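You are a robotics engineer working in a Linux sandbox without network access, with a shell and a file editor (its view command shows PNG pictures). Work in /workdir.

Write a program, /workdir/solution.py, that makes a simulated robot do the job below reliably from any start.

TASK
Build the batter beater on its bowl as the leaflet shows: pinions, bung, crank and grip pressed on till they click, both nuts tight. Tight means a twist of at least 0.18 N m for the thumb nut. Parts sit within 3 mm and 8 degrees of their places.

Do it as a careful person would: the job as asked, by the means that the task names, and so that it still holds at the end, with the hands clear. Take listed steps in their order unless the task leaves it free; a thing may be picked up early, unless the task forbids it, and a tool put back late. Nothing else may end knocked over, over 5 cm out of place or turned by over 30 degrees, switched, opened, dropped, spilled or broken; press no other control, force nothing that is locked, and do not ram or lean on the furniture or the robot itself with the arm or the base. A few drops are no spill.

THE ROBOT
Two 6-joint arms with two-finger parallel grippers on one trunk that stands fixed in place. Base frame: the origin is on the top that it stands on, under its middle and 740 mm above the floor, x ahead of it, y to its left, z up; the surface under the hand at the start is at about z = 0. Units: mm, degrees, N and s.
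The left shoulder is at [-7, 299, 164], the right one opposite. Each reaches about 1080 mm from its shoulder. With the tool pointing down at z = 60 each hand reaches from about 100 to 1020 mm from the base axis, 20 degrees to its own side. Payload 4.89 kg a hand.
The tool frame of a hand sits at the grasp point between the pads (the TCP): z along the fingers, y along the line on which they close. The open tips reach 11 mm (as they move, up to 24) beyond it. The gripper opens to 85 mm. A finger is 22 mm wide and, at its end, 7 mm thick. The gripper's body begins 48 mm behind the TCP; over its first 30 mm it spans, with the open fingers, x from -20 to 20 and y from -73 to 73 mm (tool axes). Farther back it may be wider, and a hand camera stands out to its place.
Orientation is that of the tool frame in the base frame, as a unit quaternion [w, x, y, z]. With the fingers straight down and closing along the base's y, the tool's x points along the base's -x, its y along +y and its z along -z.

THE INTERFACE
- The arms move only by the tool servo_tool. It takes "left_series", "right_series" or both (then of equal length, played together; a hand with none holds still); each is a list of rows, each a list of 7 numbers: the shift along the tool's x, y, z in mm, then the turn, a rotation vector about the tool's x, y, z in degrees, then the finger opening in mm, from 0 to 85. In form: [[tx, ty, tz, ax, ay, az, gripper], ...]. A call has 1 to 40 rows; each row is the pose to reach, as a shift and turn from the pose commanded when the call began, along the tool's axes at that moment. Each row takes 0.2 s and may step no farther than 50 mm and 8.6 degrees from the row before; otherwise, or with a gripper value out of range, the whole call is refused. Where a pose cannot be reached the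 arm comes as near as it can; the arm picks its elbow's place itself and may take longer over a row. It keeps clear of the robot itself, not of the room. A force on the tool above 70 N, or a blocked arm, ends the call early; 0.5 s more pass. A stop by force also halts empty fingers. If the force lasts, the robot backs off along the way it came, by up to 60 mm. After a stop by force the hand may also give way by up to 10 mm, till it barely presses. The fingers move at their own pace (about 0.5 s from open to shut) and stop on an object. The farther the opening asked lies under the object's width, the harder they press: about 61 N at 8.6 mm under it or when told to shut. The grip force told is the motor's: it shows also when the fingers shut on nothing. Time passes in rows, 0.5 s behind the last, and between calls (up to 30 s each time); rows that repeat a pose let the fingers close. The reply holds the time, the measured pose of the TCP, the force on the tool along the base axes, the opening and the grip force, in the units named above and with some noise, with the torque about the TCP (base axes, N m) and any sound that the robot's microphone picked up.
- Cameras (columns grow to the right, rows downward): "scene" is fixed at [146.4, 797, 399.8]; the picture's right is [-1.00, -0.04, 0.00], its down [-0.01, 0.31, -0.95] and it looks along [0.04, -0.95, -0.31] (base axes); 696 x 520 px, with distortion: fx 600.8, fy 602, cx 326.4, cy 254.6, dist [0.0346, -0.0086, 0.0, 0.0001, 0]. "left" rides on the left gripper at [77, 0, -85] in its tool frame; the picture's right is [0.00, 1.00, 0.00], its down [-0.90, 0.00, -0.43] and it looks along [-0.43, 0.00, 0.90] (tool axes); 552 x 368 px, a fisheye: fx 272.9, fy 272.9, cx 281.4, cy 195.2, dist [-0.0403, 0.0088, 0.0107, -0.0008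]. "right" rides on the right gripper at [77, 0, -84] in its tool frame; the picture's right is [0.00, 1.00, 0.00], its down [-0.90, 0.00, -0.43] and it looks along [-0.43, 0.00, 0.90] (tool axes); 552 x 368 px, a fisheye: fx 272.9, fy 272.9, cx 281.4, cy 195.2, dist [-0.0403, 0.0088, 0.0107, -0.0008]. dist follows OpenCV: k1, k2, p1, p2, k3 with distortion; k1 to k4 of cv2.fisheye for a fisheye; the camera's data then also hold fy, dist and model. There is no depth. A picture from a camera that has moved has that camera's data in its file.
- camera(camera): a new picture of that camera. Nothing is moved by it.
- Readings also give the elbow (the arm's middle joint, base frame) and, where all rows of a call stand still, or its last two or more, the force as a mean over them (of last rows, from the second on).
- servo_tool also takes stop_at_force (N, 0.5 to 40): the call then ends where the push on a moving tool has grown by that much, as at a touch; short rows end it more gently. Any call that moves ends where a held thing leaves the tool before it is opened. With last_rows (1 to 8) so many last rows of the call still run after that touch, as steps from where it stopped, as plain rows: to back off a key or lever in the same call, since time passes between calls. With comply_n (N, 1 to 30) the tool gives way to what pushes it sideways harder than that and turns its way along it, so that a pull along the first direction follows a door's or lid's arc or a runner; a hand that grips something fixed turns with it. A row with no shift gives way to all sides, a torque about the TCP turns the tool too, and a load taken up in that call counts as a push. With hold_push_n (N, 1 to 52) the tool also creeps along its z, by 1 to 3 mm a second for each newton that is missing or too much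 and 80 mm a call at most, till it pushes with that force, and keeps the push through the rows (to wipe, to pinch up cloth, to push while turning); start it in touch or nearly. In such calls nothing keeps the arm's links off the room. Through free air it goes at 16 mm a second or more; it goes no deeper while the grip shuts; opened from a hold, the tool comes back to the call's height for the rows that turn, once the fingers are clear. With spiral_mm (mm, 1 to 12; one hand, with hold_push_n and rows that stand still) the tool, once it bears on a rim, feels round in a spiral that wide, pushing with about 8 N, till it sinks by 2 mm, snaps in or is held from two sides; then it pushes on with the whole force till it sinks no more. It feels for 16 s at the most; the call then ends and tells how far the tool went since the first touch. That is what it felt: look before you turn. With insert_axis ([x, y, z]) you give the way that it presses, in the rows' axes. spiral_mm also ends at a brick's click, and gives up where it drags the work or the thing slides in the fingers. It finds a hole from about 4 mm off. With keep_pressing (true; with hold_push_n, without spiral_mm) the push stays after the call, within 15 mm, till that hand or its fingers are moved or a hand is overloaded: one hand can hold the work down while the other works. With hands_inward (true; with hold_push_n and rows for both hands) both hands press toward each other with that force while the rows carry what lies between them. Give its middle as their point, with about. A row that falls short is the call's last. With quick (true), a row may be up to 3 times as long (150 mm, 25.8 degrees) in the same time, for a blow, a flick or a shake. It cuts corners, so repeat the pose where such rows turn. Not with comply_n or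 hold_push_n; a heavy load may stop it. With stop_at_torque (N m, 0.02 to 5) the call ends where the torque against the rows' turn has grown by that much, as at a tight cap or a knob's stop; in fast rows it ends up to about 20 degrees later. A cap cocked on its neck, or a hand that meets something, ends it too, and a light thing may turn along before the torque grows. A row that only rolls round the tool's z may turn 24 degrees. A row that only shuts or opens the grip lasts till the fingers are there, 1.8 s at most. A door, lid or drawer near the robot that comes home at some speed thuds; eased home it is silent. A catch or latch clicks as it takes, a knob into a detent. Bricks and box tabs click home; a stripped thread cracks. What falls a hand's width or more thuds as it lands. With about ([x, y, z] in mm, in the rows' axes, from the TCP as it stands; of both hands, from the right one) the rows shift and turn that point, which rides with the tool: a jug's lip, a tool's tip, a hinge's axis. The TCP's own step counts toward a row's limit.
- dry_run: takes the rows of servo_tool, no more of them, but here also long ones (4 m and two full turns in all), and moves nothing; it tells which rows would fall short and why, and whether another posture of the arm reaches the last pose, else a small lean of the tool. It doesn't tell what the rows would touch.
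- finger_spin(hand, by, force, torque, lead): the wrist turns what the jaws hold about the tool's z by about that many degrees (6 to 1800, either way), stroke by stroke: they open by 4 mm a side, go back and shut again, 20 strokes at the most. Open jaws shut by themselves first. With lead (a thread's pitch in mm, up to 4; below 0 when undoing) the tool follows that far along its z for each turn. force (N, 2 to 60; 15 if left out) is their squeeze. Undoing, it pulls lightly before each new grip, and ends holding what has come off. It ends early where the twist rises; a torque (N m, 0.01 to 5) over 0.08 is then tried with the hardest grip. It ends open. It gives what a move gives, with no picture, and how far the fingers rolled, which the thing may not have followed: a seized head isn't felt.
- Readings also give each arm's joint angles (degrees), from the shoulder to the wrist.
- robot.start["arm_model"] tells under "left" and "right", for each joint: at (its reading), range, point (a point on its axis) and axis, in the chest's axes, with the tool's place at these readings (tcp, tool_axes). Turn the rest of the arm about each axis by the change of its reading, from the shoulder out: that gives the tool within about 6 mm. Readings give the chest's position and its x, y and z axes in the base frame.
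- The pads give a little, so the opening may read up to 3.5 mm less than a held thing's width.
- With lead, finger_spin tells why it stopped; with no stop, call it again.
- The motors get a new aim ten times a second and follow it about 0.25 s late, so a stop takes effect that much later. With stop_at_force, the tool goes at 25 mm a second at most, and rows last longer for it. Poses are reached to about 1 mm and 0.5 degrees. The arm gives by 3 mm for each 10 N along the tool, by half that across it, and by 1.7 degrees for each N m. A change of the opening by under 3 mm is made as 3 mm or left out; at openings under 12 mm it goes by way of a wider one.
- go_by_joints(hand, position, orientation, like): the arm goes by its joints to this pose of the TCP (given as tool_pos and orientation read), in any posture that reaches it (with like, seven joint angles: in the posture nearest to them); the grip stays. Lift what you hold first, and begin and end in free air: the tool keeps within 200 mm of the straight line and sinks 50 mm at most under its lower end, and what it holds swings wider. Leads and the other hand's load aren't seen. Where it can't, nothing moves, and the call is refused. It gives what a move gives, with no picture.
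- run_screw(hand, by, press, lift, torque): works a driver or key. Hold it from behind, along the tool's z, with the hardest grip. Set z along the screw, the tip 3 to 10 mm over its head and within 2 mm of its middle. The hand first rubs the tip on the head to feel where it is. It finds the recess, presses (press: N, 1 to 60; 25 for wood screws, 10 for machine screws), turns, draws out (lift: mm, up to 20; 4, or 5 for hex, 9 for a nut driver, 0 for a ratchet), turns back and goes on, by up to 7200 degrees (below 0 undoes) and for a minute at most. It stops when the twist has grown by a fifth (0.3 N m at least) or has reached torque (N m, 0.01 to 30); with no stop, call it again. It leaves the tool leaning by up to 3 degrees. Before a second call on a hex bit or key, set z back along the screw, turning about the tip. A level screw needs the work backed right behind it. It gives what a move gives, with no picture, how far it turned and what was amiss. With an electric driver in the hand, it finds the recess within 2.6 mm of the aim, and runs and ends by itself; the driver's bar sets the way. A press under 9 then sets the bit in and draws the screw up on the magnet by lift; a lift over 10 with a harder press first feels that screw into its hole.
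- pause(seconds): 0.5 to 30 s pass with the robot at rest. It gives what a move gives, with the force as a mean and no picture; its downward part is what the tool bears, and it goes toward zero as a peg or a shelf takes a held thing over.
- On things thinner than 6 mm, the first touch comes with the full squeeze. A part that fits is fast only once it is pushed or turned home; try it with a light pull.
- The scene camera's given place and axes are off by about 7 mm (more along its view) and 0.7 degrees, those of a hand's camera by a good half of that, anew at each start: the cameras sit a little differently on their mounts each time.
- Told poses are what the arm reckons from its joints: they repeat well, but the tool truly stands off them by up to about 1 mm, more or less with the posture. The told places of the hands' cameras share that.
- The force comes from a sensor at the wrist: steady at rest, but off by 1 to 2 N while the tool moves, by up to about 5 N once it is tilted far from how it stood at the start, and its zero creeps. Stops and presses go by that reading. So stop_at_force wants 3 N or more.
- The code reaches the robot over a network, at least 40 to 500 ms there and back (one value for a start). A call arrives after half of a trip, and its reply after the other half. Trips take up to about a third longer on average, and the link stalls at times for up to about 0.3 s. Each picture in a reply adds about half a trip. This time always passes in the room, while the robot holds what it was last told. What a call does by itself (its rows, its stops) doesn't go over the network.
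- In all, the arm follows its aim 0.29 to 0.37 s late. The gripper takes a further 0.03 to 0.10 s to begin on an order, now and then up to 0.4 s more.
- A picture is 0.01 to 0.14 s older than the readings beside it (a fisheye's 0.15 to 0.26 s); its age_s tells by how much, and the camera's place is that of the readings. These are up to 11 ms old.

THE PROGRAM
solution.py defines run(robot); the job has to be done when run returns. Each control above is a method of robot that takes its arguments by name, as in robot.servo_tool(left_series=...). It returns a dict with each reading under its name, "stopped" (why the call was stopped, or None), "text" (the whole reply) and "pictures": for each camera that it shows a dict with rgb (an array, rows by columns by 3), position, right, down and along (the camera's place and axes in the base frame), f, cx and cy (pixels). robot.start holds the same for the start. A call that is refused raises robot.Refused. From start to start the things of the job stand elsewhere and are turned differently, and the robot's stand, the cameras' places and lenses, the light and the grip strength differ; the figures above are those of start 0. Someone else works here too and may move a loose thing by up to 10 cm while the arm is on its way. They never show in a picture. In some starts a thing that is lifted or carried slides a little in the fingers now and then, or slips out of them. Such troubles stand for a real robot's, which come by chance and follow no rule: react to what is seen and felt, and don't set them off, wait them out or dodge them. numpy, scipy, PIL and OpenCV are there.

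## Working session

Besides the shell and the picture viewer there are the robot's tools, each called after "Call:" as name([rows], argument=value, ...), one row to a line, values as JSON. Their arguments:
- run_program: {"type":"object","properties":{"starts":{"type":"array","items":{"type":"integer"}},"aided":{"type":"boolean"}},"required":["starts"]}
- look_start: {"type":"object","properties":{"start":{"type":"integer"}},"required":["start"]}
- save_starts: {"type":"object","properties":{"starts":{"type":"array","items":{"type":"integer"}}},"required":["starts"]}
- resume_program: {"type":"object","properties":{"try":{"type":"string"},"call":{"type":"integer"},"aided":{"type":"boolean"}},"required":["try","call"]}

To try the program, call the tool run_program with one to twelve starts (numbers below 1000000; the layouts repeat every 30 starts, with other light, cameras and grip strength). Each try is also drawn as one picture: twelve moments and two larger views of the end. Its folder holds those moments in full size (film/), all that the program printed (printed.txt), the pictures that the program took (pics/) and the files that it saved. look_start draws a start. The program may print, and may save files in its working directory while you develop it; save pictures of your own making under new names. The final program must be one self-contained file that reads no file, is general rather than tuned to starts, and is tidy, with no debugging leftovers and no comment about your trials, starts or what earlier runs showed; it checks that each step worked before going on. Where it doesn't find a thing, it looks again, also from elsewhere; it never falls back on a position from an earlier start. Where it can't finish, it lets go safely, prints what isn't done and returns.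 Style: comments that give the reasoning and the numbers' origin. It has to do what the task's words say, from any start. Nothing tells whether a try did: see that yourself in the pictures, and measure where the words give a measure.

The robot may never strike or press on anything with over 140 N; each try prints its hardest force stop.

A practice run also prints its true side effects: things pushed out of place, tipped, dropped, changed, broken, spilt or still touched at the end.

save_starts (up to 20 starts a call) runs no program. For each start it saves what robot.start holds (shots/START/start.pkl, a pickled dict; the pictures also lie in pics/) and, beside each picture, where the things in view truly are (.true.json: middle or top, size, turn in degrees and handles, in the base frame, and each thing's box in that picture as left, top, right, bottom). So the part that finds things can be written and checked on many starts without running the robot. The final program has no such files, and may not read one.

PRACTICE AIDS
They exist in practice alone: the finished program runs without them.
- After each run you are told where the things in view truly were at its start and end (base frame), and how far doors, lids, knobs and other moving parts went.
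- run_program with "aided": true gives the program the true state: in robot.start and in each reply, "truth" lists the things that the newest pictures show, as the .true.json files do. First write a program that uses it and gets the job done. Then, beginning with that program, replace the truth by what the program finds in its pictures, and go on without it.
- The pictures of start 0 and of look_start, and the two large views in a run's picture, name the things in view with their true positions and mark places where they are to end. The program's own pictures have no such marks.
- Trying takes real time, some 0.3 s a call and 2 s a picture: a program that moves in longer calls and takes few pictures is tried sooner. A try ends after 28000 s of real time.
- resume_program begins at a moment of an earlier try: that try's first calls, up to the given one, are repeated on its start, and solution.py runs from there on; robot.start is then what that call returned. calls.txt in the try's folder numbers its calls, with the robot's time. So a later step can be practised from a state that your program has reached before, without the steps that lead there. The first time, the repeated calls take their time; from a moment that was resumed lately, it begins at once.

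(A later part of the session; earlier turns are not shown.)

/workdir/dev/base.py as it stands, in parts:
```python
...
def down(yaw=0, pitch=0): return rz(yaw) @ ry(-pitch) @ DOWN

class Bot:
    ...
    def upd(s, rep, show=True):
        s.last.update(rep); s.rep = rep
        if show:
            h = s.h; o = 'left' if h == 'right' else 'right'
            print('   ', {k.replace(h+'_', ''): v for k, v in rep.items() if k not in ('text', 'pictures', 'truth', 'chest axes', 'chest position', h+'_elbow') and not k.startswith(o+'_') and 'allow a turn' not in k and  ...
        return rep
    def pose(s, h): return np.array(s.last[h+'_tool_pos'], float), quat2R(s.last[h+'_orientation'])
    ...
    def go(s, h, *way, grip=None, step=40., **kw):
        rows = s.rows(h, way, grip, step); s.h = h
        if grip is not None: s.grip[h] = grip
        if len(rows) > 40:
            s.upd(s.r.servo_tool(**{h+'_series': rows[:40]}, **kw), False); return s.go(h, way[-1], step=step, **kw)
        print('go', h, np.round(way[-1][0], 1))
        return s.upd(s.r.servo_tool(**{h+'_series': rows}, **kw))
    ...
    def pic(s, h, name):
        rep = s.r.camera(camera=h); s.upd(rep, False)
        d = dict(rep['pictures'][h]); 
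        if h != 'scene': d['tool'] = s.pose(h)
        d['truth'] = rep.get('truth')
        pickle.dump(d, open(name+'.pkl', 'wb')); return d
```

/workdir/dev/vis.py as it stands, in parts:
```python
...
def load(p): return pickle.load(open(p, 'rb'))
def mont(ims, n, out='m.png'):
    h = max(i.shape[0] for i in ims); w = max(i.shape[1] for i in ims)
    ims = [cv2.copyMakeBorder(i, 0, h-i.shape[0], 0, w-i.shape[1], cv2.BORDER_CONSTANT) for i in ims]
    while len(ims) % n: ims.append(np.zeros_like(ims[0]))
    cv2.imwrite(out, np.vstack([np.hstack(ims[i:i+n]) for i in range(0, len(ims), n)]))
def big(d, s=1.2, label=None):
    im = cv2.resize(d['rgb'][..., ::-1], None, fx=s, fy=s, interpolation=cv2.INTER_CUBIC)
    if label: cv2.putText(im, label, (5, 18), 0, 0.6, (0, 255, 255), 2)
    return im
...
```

```bash
cd /workdir && ls && ls dev runs shots/0 shots/0/pics && cat dev/base.py && cat dev/vis.py && cat dev/geo.py
```

```text
dev
m.png
m2.png
pics
runs
shots
solution.py
start0
dev:
base.py
cal_005r.json
cal_006_start11.json
cal_007_start14.json
e1.py
e2.py
e3.py
e4.py
g1.py
g2.py
g3.py
geo.py
vis.py

runs:
002_start1
004_start4
005_start11
006_start11
007_start14
008_start14

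shots/0:
pics
start.pkl

shots/0/pics:
000_left.json
000_left.png
000_left.true.json
000_right.json
000_right.png
000_right.true.json
000_scene.json
000_scene.png
000_scene.true.json
import math, time, pickle
import numpy as np, cv2
from scipy.spatial.transform import Rotation as Rot

def quat2R(q): return Rot.from_quat([q[1], q[2], q[3], q[0]]).as_matrix()
def R2quat(R):
    q = Rot.from_matrix(R).as_quat(); return [q[3], q[0], q[1], q[2]]
DOWN = np.diag([-1., 1., -1.])
def rz(a): return Rot.from_euler('z', a, degrees=True).as_matrix()
def ry(a): return Rot.from_euler('y', a, degrees=True).as_matrix()
def rx(a): return Rot.from_euler('x', a, degrees=True).as_matrix()
def down(yaw=0, pitch=0): return rz(yaw) @ ry(-pitch) @ DOWN

class Bot:
    def __init__(s, robot):
        s.r = robot; s.last = dict(robot.start); s.grip = {h: min(85., s.last[h+'_finger_gap']) for h in ('left', 'right')}; s.n = 0
    def upd(s, rep, show=True):
        s.last.update(rep); s.rep = rep
        if show:
            h = s.h; o = 'left' if h == 'right' else 'right'
            print('   ', {k.replace(h+'_', ''): v for k, v in rep.items() if k not in ('text', 'pictures', 'truth', 'chest axes', 'chest position', h+'_elbow') and not k.startswith(o+'_') and 'allow a turn' not in k and v is not None})
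        return rep
    def pose(s, h): return np.array(s.last[h+'_tool_pos'], float), quat2R(s.last[h+'_orientation'])
    def rows(s, h, way, grip=None, step=40., astep=8.):
        p0, R0 = s.pose(h); g = s.grip[h] if grip is None else grip
        out = []; p, R = p0, R0
        for p1, R1 in way:
            p1 = np.array(p1, float); R1 = R if R1 is None else R1
            rv = Rot.from_matrix(R.T @ R1).as_rotvec()
            n = max(1, math.ceil(np.linalg.norm(p1-p)/step), math.ceil(np.degrees(np.linalg.norm(rv))/astep))
            for i in range(1, n+1):
                pi = p + (p1-p)*i/n; Ri = R @ Rot.from_rotvec(rv*i/n).as_matrix()
                out.append([*map(float, R0.T @ (pi-p0)), *map(float, Rot.from_matrix(R0.T @ Ri).as_rotvec(degrees=True)), float(g)])
            p, R = p1, R1
        return out
    def go(s, h, *way, grip=None, step=40., **kw):
        rows = s.rows(h, way, grip, step); s.h = h
        if grip is not None: s.grip[h] = grip
        if len(rows) > 40:
            s.upd(s.r.servo_tool(**{h+'_series': rows[:40]}, **kw), False); return s.go(h, way[-1], step=step, **kw)
        print('go', h, np.round(way[-1][0], 1))
        return s.upd(s.r.servo_tool(**{h+'_series': rows}, **kw))
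    def dry(s, h, *way):
        rep = s.r.dry_run(**{h+'_series': s.rows(h, way, None, 100, 20)}); print('dry', h, np.round(way[-1][0]), rep['text'][:260]); return rep
    def pic(s, h, name):
        rep = s.r.camera(camera=h); s.upd(rep, False)
        d = dict(rep['pictures'][h]); 
        if h != 'scene': d['tool'] = s.pose(h)
        d['truth'] = rep.get('truth')
        pickle.dump(d, open(name+'.pkl', 'wb')); return d
import pickle, numpy as np, cv2
def project(d, P):
    P = np.asarray(P, float) - d['position']
    x, y, z = P @ d['right'], P @ d['down'], P @ d['along']
    r = np.hypot(x, y); th = np.arctan2(r, z); k = d['dist']; t2 = th*th
    s = th*(1+t2*(k[0]+t2*(k[1]+t2*(k[2]+t2*k[3]))))/np.maximum(r, 1e-9)
    return np.stack([d['cx']+d['f']*x*s, d['cy']+d['fy']*y*s], -1)
def rect(d, o, u, v, w, h, s):
    X, Y = np.meshgrid(np.arange(-w/2, w/2, 1/s), np.arange(-h/2, h/2, 1/s))
    P = np.array(o) + X[..., None]*np.array(u) + Y[..., None]*np.array(v)
    m = project(d, P).astype(np.float32)
    return cv2.remap(d['rgb'][..., ::-1], m[..., 0], m[..., 1], cv2.INTER_CUBIC)
def load(p): return pickle.load(open(p, 'rb'))
def mont(ims, n, out='m.png'):
    h = max(i.shape[0] for i in ims); w = max(i.shape[1] for i in ims)
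    ims = [cv2.copyMakeBorder(i, 0, h-i.shape[0], 0, w-i.shape[1], cv2.BORDER_CONSTANT) for i in ims]
    while len(ims) % n: ims.append(np.zeros_like(ims[0]))
    cv2.imwrite(out, np.vstack([np.hstack(ims[i:i+n]) for i in range(0, len(ims), n)]))
def big(d, s=1.2, label=None):
    im = cv2.resize(d['rgb'][..., ::-1], None, fx=s, fy=s, interpolation=cv2.INTER_CUBIC)
    if label: cv2.putText(im, label, (5, 18), 0, 0.6, (0, 255, 255), 2)
    return im
def crop(d, P, half=50, size=480, label=None, gamma=1.0):
    """perspective view aimed at P, half = mm at that distance, world z up"""
    P = np.array(P, float); a = P - d['position']; a /= np.linalg.norm(a)
    u = np.cross(a, [0, 0, 1.]); 
    u = u/np.linalg.norm(u) if np.linalg.norm(u) > 0.15 else -d['right']
    v = np.cross(a, u)
    im = rect(d, P, u, v, 2*half, 2*half, size/(2*half))
    if gamma != 1: im = (255*(im/255.)**gamma).astype(np.uint8)
    if label: cv2.putText(im, label, (5, 18), 0, 0.6, (0, 255, 255), 2)
    return im
"""Geometry measuring: joint edge fit of camera mount + circles."""
import sys; sys.path.insert(0,'/workdir/dev')
from vis import *
from scipy.spatial.transform import Rotation as Rot
from scipy.optimize import least_squares
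from scipy.ndimage import map_coordinates
def corr(d, c):
    M = np.stack([d['right'], d['down'], d['along']], 1)
    U,_,V = np.linalg.svd(M); M = U@V
    e = dict(d); e['position'] = d['position'] + M @ c[:3]
    M = M @ Rot.from_rotvec(c[3:6], degrees=True).as_matrix()
    e['right'], e['down'], e['along'] = M.T
    return e
def prep(d):
    if 'f32' not in d: d['f32'] = cv2.GaussianBlur(d['rgb'].astype(np.float32), (0,0), 0.6)
    return d
def ring(x, y, z, r, n=48):
    a = np.arange(n)*2*np.pi/n
    return np.stack([x+r*np.cos(a), y+r*np.sin(a), z+0*a], 1), np.stack([-np.sin(a), np.cos(a), 0*a], 1)
def search(d, P, T, w):
    uv = project(d, P); t = project(d, P+0.1*T)-uv; t /= np.linalg.norm(t, axis=1)[:,None]
    n = np.stack([t[:,1], -t[:,0]], 1)
    s = np.arange(-w-1, w+1.01, 0.25)
    m = (uv[:,None]+s[None,:,None]*n[:,None]).astype(np.float32)
    prof = sum(cv2.remap(d['f32'], m[...,0]+np.float32(k)*t[:,None,0].astype(np.float32), m[...,1]+np.float32(k)*t[:,None,1].astype(np.float32), cv2.INTER_CUBIC) for k in (-1,0,1))/3
    g = np.linalg.norm(prof[:,4:]-prof[:,:-4], axis=2); s = s[2:-2]
    i = np.clip(np.argmax(g*np.exp(-(s/(1.5*w))**2), 1), 1, len(s)-2); k = np.arange(len(i))
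    a, b, c = g[k,i-1], g[k,i], g[k,i+1]
    off = s[i]+0.25*np.clip(0.5*(a-c)/np.minimum(a-2*b+c,-1e-6), -1, 1)
    ok = (b >= a) & (b >= c) & (b > 5) & (uv[:,0]>20)&(uv[:,0]<530)&(uv[:,1]>3)&(uv[:,1]<(228 if d.get('narrow') else 245))
    return uv+off[:,None]*n, n, ok*np.minimum(b/15, 1)
def bundle(pics, model, p0, free, ws=(6,4,3,2,1.5,1.2), verbose=True, prior=None):
    """p: dict name->value incl. 'c0'..'c5'; model(p, d) -> list of (P,T)"""
    p = dict(p0)
    C = lambda p: np.array([p[f'c{i}'] for i in range(6)])
    for w in ws:
        obs = []
        for d in pics:
            e = corr(prep(d), C(p)); L = model(p, e)
            P = np.vstack([a for a, b in L]); T = np.vstack([b for a, b in L])
            obs.append(search(e, P, T, w))
        def res(x):
            q = dict(p); q.update(zip(free, x)); out = []
            for d, (uv, n, wt) in zip(pics, obs):
                e = corr(d, C(q)); P = np.vstack([a for a, b in model(q, e)])
                out.append(((project(e, P)-uv)*n).sum(1)*wt)
            return np.concatenate(out+[(x-np.array([p0[k] for k in free]))*0.01])
        r = least_squares(res, [p[k] for k in free], loss='cauchy', f_scale=w/4, max_nfev=8)
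        p.update(zip(free, r.x))
        if verbose: f = np.abs(r.fun[np.abs(r.fun)>1e-9]); print(w, len(f), np.median(f).round(3), C(p).round(2))
    return p
```

```bash
cd /workdir && cat dev/e4.py && cat shots/0/pics/000_left.true.json | head -150 && ls runs/*
```

```text
def run(robot):
    b = Bot(robot); L = 'left'
    def ok(h, P, yaw, pitch, via=None):
        R = down(yaw, pitch)
        way = [(np.array(P)+[0, 0, 90], R), (P, R)]
        if via is not None: way = [(via, R)]+way
        t = robot.dry_run(**{h+'_series': b.rows(h, way, 36, 60, 30)})['text']
        return 'ok' if t.startswith('every') else ('arm' if 'other arm' in t else 'body' if 'body' in t else 'j')
    def table(h, P, yaws, pitches, via=None):
        for yaw in yaws: print(h, P, 'yaw', yaw, {p: ok(h, P, yaw, p, via) for p in pitches})
    table(L, [63, -296, 37], [-90], [0, 2, 4, 6, 8])
    table(L, [5, -296, 37], [-90], [0, 2, 4, 6, 8])
    for y in (-292, -288, -284): table(L, [63, y, 37], [-90], [0]); table(L, [5, y, 37], [-90], [0])
    table(L, [121, -300, 34], [-90], [0]); table(L, [185, -302, 40], [-90], [0]); table(L, [5, -230, 38], [-90], [0]); table(L, [63, -164, 34], [-90, -126, -162, -180], [0])
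    table(L, [5, -164, 38], [-90], [0, -4, -8, -12])
    table(L, [5, -164, 38], [-180, -135], [0, 4, 8, 12])
    table(L, [5, -114, 38], [-90], [0, -10, -20, -30])
    table(L, [5, -114, 38], [-180, -135], [0, 10, 20, 30, 40])
    table(L, [63, -114, 34], [-90, -180], [0, 5, 10, 20])
    table(L, [121, -114, 45], [-90, -180], [0])
    via = [200, -60, 230]
    for x in (90, 100, 110, 120):
        for y in (-30, 0, 44): print(x, y, [ok(L, [x, y, 125], yaw, 0, via) for yaw in (-45, -90, -135, -180, -215)])
    b.go(L, ([130, -200, 200], down(-90)))
    b.go('right', ([-210, -330, 680], down(110)))
    table(L, [63, -296, 37], [-90], [0, 2, 4, 6, 8])
    table(L, [5, -296, 37], [-90], [0, 2, 4, 6, 8])
    b.go(L, ([260, -60, 300], down(-70)), ([300, 150, 300], down(-90)))
    table(L, [262, 200, 34], [-90], [0]); table(L, [262, 250, 34], [-90], [0])
    b.go(L, ([260, 180, 400], down(-60)), ([170, 110, 480], down(-90)))
    b.go(L, ([100, 120, 620], down(-90)), ([-20, 170, 680], down(-90)), ([-130, 240, 680], down(-90)))
    R = 'right'
    b.go(R, ([-130, -240, 680], down(90)), ([-20, -170, 680], down(90)), ([100, -120, 620], down(90)))
    b.go(R, ([170, -110, 480], down(90)), ([180, -100, 220], down(90)))
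    table(R, [5, -114, 38], [0, 90, 135, 180], [0, 10, -10]); table(R, [5, -164, 38], [0, 90, 135, 180], [0]);  table(R, [63, -114, 38], [90, 180], [0])
    for P in ([52, 184, 48], [52, 250, 48], [192, 294, 115]): table(R, P, [90, 135, 180], [0], [200, 150, 230])
{"time_s": 0.0, "things": [{"name": "whisking bowl", "centre": [153.0, -13.0, 44.0], "size": [140.0, 140.0, 88.0], "yaw": -88.0, "tilt": 0, "foot_top_z": [0.0, 88.0], "box": [225, -107, 330, -79]}, {"name": "wire whisk head", "centre": [192.0, 245.0, 64.0], "size": [49.0, 44.0, 108.0], "yaw": -90.0, "tilt": 0, "foot_top_z": [10.0, 118.0], "box": [431, -85, 474, -55]}, {"name": "wire whisk head", "centre": [192.0, 155.0, 64.0], "size": [49.0, 44.0, 108.0], "yaw": -90.0, "tilt": 0, "foot_top_z": [10.0, 118.0], "box": [378, -99, 420, -75]}, {"name": "gear deck", "centre": [52.0, 200.0, 39.0], "size": [146.0, 146.0, 58.0], "yaw": -90.0, "tilt": 0, "foot_top_z": [10.0, 68.0]}, {"name": "bridge post", "centre": [121.0, -164.0, 24.0], "size": [16.0, 15.0, 27.0], "yaw": -90.0, "tilt": 0, "foot_top_z": [10.0, 37.0]}, {"name": "bridge post", "centre": [121.0, -230.0, 24.0], "size": [16.0, 15.0, 27.0], "yaw": -90.0, "tilt": 0, "foot_top_z": [10.0, 37.0]}, {"name": "gear washer", "centre": [121.0, -296.0, 15.0], "size": [22.0, 21.0, 9.0], "yaw": -90.0, "tilt": 0, "foot_top_z": [10.0, 19.0]}, {"name": "drive gear", "centre": [188.0, -168.0, 38.0], "size": [48.0, 47.0, 56.0], "yaw": -90.0, "tilt": 0, "foot_top_z": [10.0, 66.0], "box": [149, -101, 196, -70]}, {"name": "gear bridge", "centre": [262.0, 200.0, 15.0], "size": [26.0, 118.0, 9.0], "yaw": 0.0, "tilt": 0, "foot_top_z": [10.0, 19.0], "box": [378, -61, 456, -22]}, {"name": "small pinion", "centre": [63.0, -164.0, 15.0], "size": [28.0, 29.0, 10.0], "yaw": -90.0, "tilt":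 0, "foot_top_z": [10.0, 20.0]}, {"name": "thumb nut", "centre": [5.0, -296.0, 17.0], "size": [26.0, 25.0, 14.0], "yaw": -90.0, "tilt": 0, "foot_top_z": [10.0, 24.0]}, {"name": "small pinion", "centre": [63.0, -230.0, 15.0], "size": [28.0, 29.0, 10.0], "yaw": -90.0, "tilt": 0, "foot_top_z": [10.0, 20.0]}, {"name": "thumb nut", "centre": [63.0, -296.0, 17.0], "size": [26.0, 25.0, 14.0], "yaw": -90.0, "tilt": 0, "foot_top_z": [10.0, 24.0]}, {"name": "beater crank", "centre": [258.0, -204.0, 22.0], "size": [68.0, 20.0, 24.0], "yaw": -90.0, "tilt": 0, "foot_top_z": [10.0, 34.0], "box": [122, -63, 175, -33]}, {"name": "crank grip", "centre": [185.0, -238.0, 27.0], "size": [24.0, 24.0, 33.0], "yaw": -90.0, "tilt": 0, "foot_top_z": [10.0, 43.0], "box": [112, -90, 147, -66]}, {"name": "filler bung", "centre": [185.0, -298.0, 19.0], "size": [24.0, 24.0, 17.0], "yaw": -90.0, "tilt": 0, "foot_top_z": [10.0, 27.0], "box": [86, -79, 115, -56]}]}runs/002_start1:
pics

runs/004_start4:
calls.txt
film
film.png
leaf0.pkl
leaf1.pkl
leaf2.pkl
leaf3.pkl
leaf4.pkl
leaf5.pkl
leaf6.pkl
pics
printed.txt
solution.py

runs/005_start11:
calls.txt
film
film.png
pics
printed.txt
s0.pkl
s1.pkl
s2.pkl
solution.py
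v00.pkl
v01.pkl
v02.pkl
v03.pkl
v04.pkl
v05.pkl
v06.pkl
v07.pkl
v08.pkl
v09.pkl
v10.pkl
v11.pkl
v12.pkl
v13.pkl
v14.pkl
v15.pkl
v16.pkl
v17.pkl
v18.pkl
v19.pkl
v20.pkl
v21.pkl
v22.pkl
v23.pkl
v24.pkl
v25.pkl
v26.pkl
v27.pkl
v28.pkl
v29.pkl
v30.pkl
v31.pkl

runs/006_start11:
calls.txt
film
film.png
pics
printed.txt
s0.pkl
s1.pkl
solution.py
v00.pkl
v01.pkl
v02.pkl
v03.pkl
v04.pkl
v05.pkl
v06.pkl
v07.pkl
v08.pkl
v09.pkl
v10.pkl
v11.pkl
v12.pkl
v13.pkl
v14.pkl
v15.pkl
v16.pkl
v17.pkl
v18.pkl
v19.pkl
v20.pkl
v21.pkl
v22.pkl

runs/007_start14:
calls.txt
f0.pkl
f30.pkl
f85.pkl
film
film.png
g0.pkl
g30.pkl
g85.pkl
pics
printed.txt
solution.py
v00.pkl
v01.pkl
v02.pkl
v03.pkl
v04.pkl
v05.pkl
v06.pkl
v07.pkl
v08.pkl
v09.pkl
v10.pkl
v11.pkl
v12.pkl
v13.pkl
v14.pkl

runs/008_start14:
calls.txt
film
film.png
printed.txt
solution.py
```

View /workdir/start0/pics/000_scene.png

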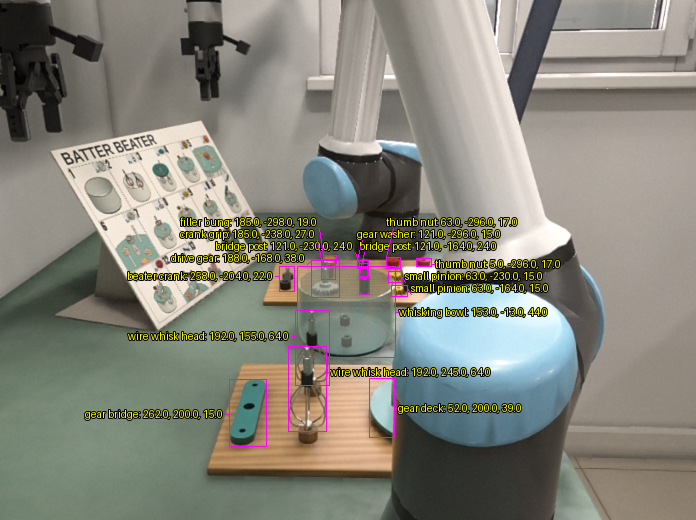

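```bash
cd /workdir && cat > /tmp/a.py <<'E'
import sys; sys.path.insert(0,'dev')
from vis import *
mont([big(load(f'runs/004_start4/leaf{i}.pkl'),1.3,str(i)) for i in range(1,7)],2,'m.png')
mont([big(load(p),1.2,p[5:]) for p in ['runs/006_start11/v00.pkl','runs/006_start11/v03.pkl','runs/005_start11/v17.pkl','runs/005_start11/v20.pkl','runs/005_start11/v25.pkl','runs/007_start14/v03.pkl']],2,'m2.png')
E
python3 /tmp/a.py; cat runs/007_start14/printed.txt | head -30; cat runs/007_start14/calls.txt | head
```

```text
go left [466.3 -90.2 360. ]
    {'time_s': 1.4, 'tool_pos': [466.2, -90.3, 360.4], 'orientation': [0.002, -0.001, 1.0, -0.001], 'force': [-0.3, 0.0, 0.0], 'moment': [-0.01, -0.03, 0.0], 'finger_gap': 85.1, 'gripper_force': 0.0, 'joint angles': [39.7, 20.4, 0.0, 63.8, 84.4, 90.1, 39.7]}
go right [ 394.6 -587.8  360. ]
    {'time_s': 2.6, 'tool_pos': [394.4, -587.6, 359.7], 'orientation': [0.0, -0.001, 1.0, -0.001], 'force': [-0.1, 0.1, 0.1], 'moment': [-0.02, -0.01, -0.01], 'finger_gap': 85.1, 'gripper_force': 0.1, 'joint angles': [-47.6, -19.4, 0.0, 104.1, 84.7, 90.1, -47.7]}
go left [330 150 380]
    {'time_s': 5.1, 'tool_pos': [329.9, 150.3, 379.8], 'orientation': [-0.001, 0.383, 0.924, 0.0], 'force': [-0.1, -0.4, 0.2], 'moment': [0.05, -0.02, 0.0], 'finger_gap': 85.1, 'gripper_force': 0.0, 'joint angles': [24.4, -17.9, 0.0, 100.0, 82.0, 89.9, -20.7]}
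go right [ 170 -110  480]
    {'time_s': 9.2, 'tool_pos': [169.9, -110.7, 480.3], 'orientation': [-0.001, -0.707, 0.708, -0.003], 'force': [-0.1, -0.1, 0.1], 'moment': [0.03, -0.02, -0.01], 'finger_gap': 85.1, 'gripper_force': 0.1, 'joint angles': [46.5, -21.5, 0.0, 86.9, 65.2, 90.2, -43.4]}
go right [-130 -240  680]
    {'time_s': 12.5, 'tool_pos': [-129.5, -240.7, 679.7], 'orientation': [0.003, -0.706, 0.708, 0.003], 'force': [0.6, 0.0, 0.3], 'moment': [0.01, 0.09, 0.0], 'finger_gap': 85.1, 'gripper_force': 0.1, 'joint angles': [105.8, -10.2, 0.0, 40.4, 30.6, 90.1, 16.0]}
go left [ 150 -150  260]
    {'time_s': 15.5, 'tool_pos': [149.7, -149.4, 260.0], 'orientation': [0.0, 0.707, 0.708, 0.003], 'force': [0.3, 0.1, 0.1], 'moment': [-0.02, 0.05, 0.03], 'finger_gap': 85.1, 'gripper_force': 0.2, 'joint angles': [67.7, 10.5, 0.0, 91.2, 101.7, 90.3, -22.1]}
go left [  63 -230  120]
    {'time_s': 17.5, 'tool_pos': [62.5, -230.9, 120.3], 'orientation': [0.002, 0.709, 0.705, -0.001], 'force': [-0.1, 0.0, 0.8], 'moment': [0.01, 0.0, 0.02], 'finger_gap': 36.5, 'gripper_force': 0.2, 'joint angles': [77.9, 26.4, 0.0, 91.3, 118.0, 90.1, -12.4]}
36 -90 0 dry left [  63 -296   37] left hand would fall short: row 2 (row 2: the arm would meet the other arm; short by 83.0 mm and 0.0 degrees; no clear posture reaches the last pose from here; it does with the tool turned by [-11.0, -11.0, 0.0] degrees about the base axes)
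36 -180 0 dry left [  63 -296   37] left hand would fall short: row 5, 6 (row 5: the arm would meet the other arm; short by 14.0 mm and 19.0 degrees; no clear posture reaches the last pose from here)
36 -135 0 dry left [  63 -296   37] left hand would fall short: row 4 (row 4: the arm would meet the other arm; short by 73.0 mm and 0.0 degrees; no clear posture reaches the last pose from here; it does with the tool turned by [-21.0, -21.0, 0.0] degrees about the base axes)
36 -45 0 dry left [  63 -296   37] left hand would fall short: row 3, 4 (row 3: the arm would meet the other arm; short by 3.0 mm and 2.0 degrees; no clear posture reaches the last pose from here)
36 -90 10 dry left [  63 -296   37] every row is in reach
36 -90 0 dry left [   5 -296   37] left hand would fall short: row 2 (row 2: the arm would meet the other arm; short by 82.0 mm and 0.0 degrees; no clear posture reaches the last pose from here; it does with the tool turned by [0.0, -15.0, 0.0] degrees about the base axes)
36 -180 0 dry left [   5 -296   37] left hand would fall short: row 4, 5, 6 (row 4: the arm would meet the other arm; short by 5.0 mm and 5.0 degrees; no clear posture reaches the last pose from here)
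36 -135 0 dry left [   5 -296   37] left hand would fall short: row 3, 4 (row 3: the arm would meet the other arm; short by 6.0 mm and 3.0 degrees; no clear posture reaches the last pose from here)
36 -45 0 dry left [   5 -296   37] left hand would fall short: row 4 (row 4: the arm would meet the other arm; short by 70.0 mm and 0.0 degrees; no clear posture reaches the last pose from here; it does with the tool turned by [-11.0, 11.0, 0.0] degrees about the base axes)
36 -90 10 dry left [   5 -296   37] every row is in reach
36 -90 0 dry left [ 121 -296   34] every row is in reach
36 -180 0 dry left [ 121 -296   34] left hand would fall short: row 6 (row 6: the arm would meet the other arm; short by 65.0 mm and 0.0 degrees; no clear posture reaches the last pose from here; it does with the tool turned by [-30.0, 0.0, 0.0] degrees about the base axes)
36 -135 0 dry left [ 121 -296   34] every row is in reach
36 -45 0 dry left [ 121 -296   34] left hand would fall short: row 4 (row 4: the arm would meet the other arm; short by 82.0 mm and 0.0 degrees; no clear posture reaches the last pose from here; it does with the tool turned by [-21.0, 21.0, 0.0] degrees about the base axes)
36 -90 10 dry left [ 121 -296   34] every row is in reach
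36 -90 0 dry left [   5 -164   34] left hand would fall short: row 2 (row 2: the arm would meet the robot's body; short by 60.0 mm and 0.0 degrees; another posture of the arm reaches the last pose)
1 1.4 s servo_tool
2 2.6 s servo_tool
3 5.1 s servo_tool
4 9.2 s servo_tool
5 12.5 s servo_tool
6 15.5 s servo_tool
7 17.5 s servo_tool
8 17.9 s camera
9 18.3 s dry_run
10 18.7 s dry_run
```

View /workdir/m.png

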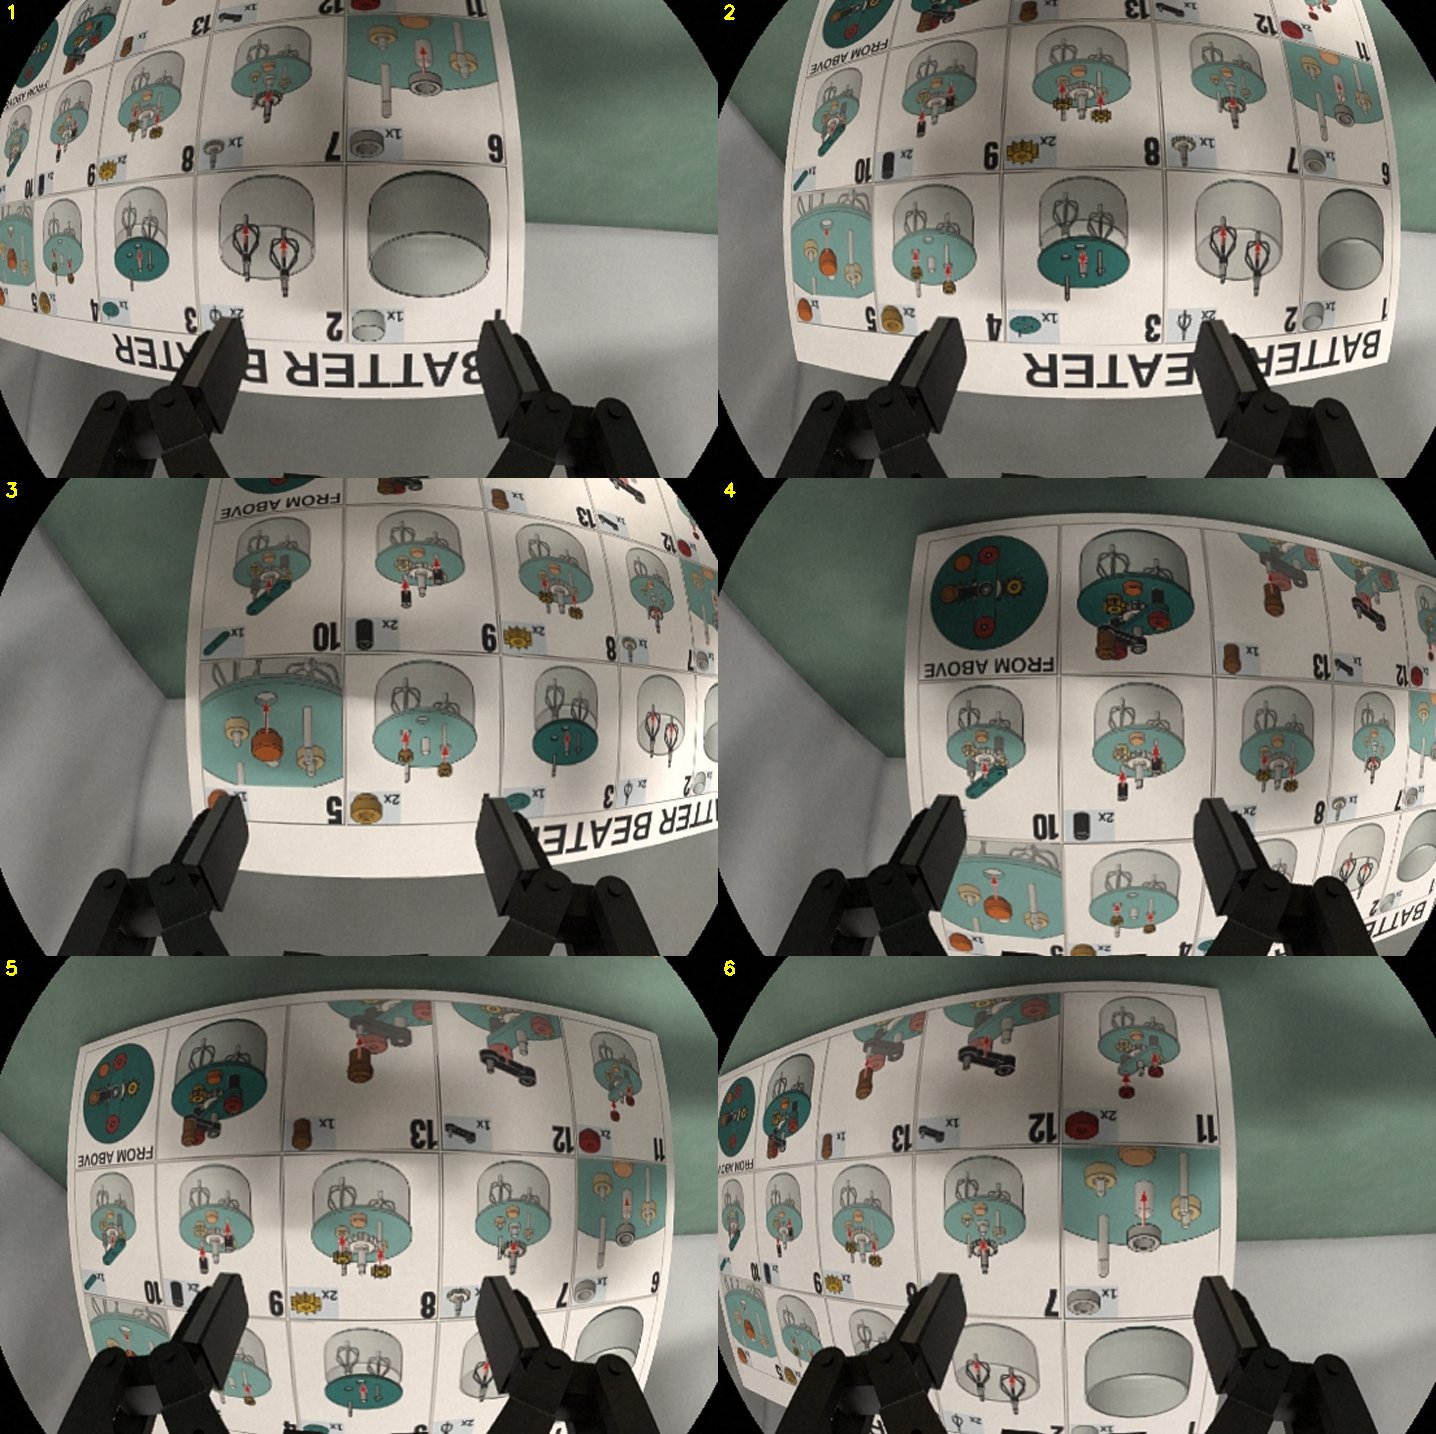

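View /workdir/m2.png

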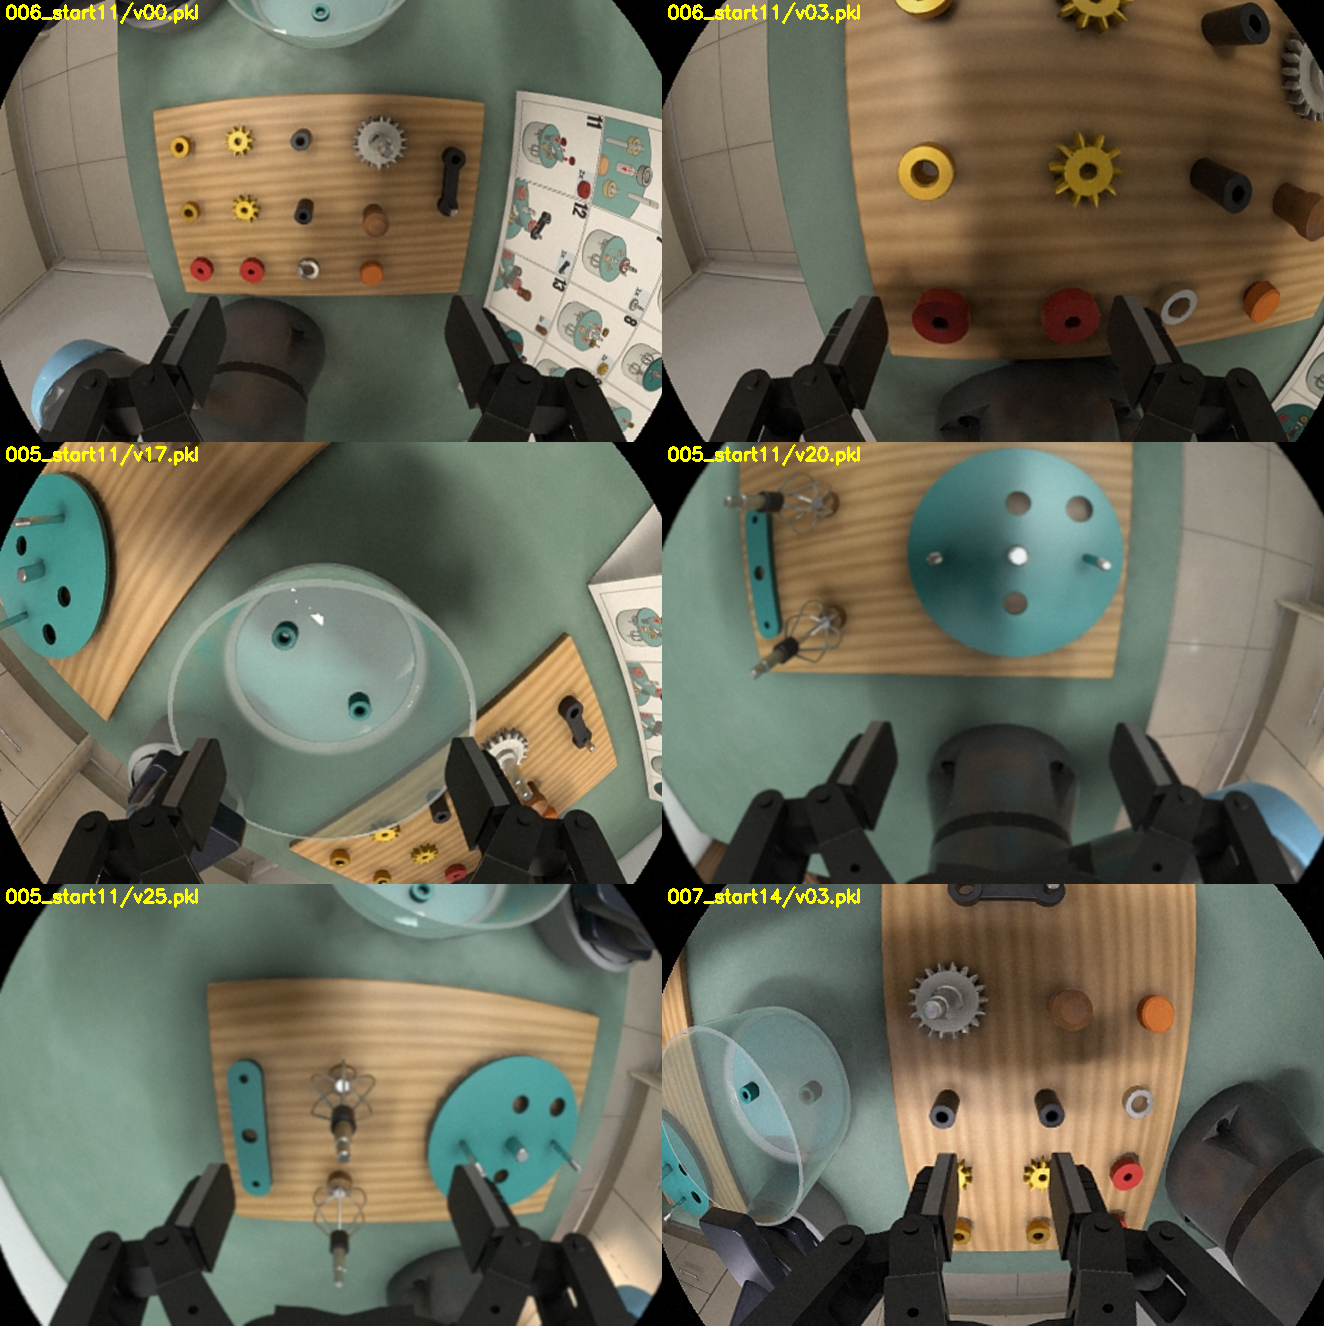

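```bash
cd /workdir && cat >> dev/base.py <<'E'

    # ---- aided helpers
    def truth(s, name, near=None):
        c = [t for t in s.things if t['name'] == name]
        if near is not None: c.sort(key=lambda t: np.hypot(t['centre'][0]-near[0], t['centre'][1]-near[1]))
        return c[0]
    def snap(s, h, name, show=()):
        d = s.pic(h, name); t = d['truth']
        if isinstance(t, dict): t = t['things']
        s.things = t or []
        for x in s.things:
            if any(k in x['name'] for k in show): print('   TRUTH', {k: v for k, v in x.items() if k != 'box'})
        return d
    def still(s, h, n=3, grip=None, **kw):
        s.h = h
        if grip is not None: s.grip[h] = grip
        print('still', h, grip, kw)
        rep = s.upd(s.r.servo_tool(**{h+'_series': [[0, 0, 0, 0, 0, 0, float(s.grip[h])]]*n}, **kw)); return rep
    def park(s, h):
        k = 1 if h == 'left' else -1
        s.go(h, ([260, 180*k, 400], down(-60*k)), ([170, 110*k, 480], down(-90*k)))
        s.go(h, ([100, 120*k, 620], down(-90*k)), ([-20, 170*k, 680], down(-90*k)), ([-130, 240*k, 680], down(-90*k)))
    def unpark(s, h):
        k = 1 if h == 'left' else -1
        s.go(h, ([-20, 170*k, 680], down(-90*k)), ([100, 120*k, 620], down(-90*k)), ([170, 110*k, 480], down(-90*k)))
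E
cat > dev/a1.py <<'E'
def run(robot):
    b = Bot(robot); H = 'right'
    for h in ('left', 'right'):
        p, R = b.pose(h); b.go(h, ([p[0], p[1], max(360, p[2])], R))
    b.go('left', ([330, 150, 380], down(-45))); b.park('left')
    b.go(H, ([330, -400, 380], down(20)), ([260, -180, 340], down(60)), ([200, 0, 260], down(90)))
    b.go(H, ([153, 20, 170], down(90))); b.snap(H, 'bowl0', ['bowl'])
    bowl = b.truth('whisking bowl'); B = np.array(bowl['centre'][:2]); a = math.radians(bowl['yaw']); u = np.array([math.cos(a), math.sin(a)])
    yaw = bowl['yaw']+180
    for i, (W, S) in enumerate((([192, 155], B+34*u), ([192, 245], B-34*u))):
        b.go(H, ([*W, 170], down(90)), grip=34); b.snap(H, f'w{i}_hover', ['whisk'])
        W = b.truth('wire whisk head', W)['centre'][:2]
        b.go(H, ([*W, 125], down(90))); b.go(H, ([*W, 99], down(90)), step=15); b.snap(H, f'w{i}_open')
        b.still(H, 1, 0); b.snap(H, f'w{i}_shut', ['whisk'])
        b.go(H, ([*W, 120], down(90)), step=8); b.go(H, ([*W, 200], down(90))); b.snap(H, f'w{i}_up', ['whisk'])
        b.go(H, ([*S, 200], down(yaw))); b.go(H, ([*S, 130], down(yaw))); b.snap(H, f'w{i}_over', ['whisk', 'bowl'])
        b.go(H, ([*S, 108], down(yaw)), step=12)
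        for z in (104, 101, 98, 95, 92, 89):
            r = b.go(H, ([*S, z], down(yaw)), step=2, stop_at_force=4)
            if r['stopped']: print(r['text']); break
        b.snap(H, f'w{i}_in', ['whisk', 'bowl'])
        b.still(H, 1, 30); b.snap(H, f'w{i}_rel', ['whisk', 'bowl'])
        b.go(H, ([*S, 170], down(yaw))); b.snap(H, f'w{i}_done', ['whisk', 'bowl'])
    b.go(H, ([*(B+[0, 50]), 170], down(90))); b.snap(H, 'wboth', ['whisk', 'bowl'])
    b.go(H, ([*(B+[-50, 0]), 190], down(180))); b.snap(H, 'wboth2', ['whisk', 'bowl'])
E
cat dev/base.py dev/a1.py > solution.py; python3 -c "import solution"
```

```text
(no output)
```

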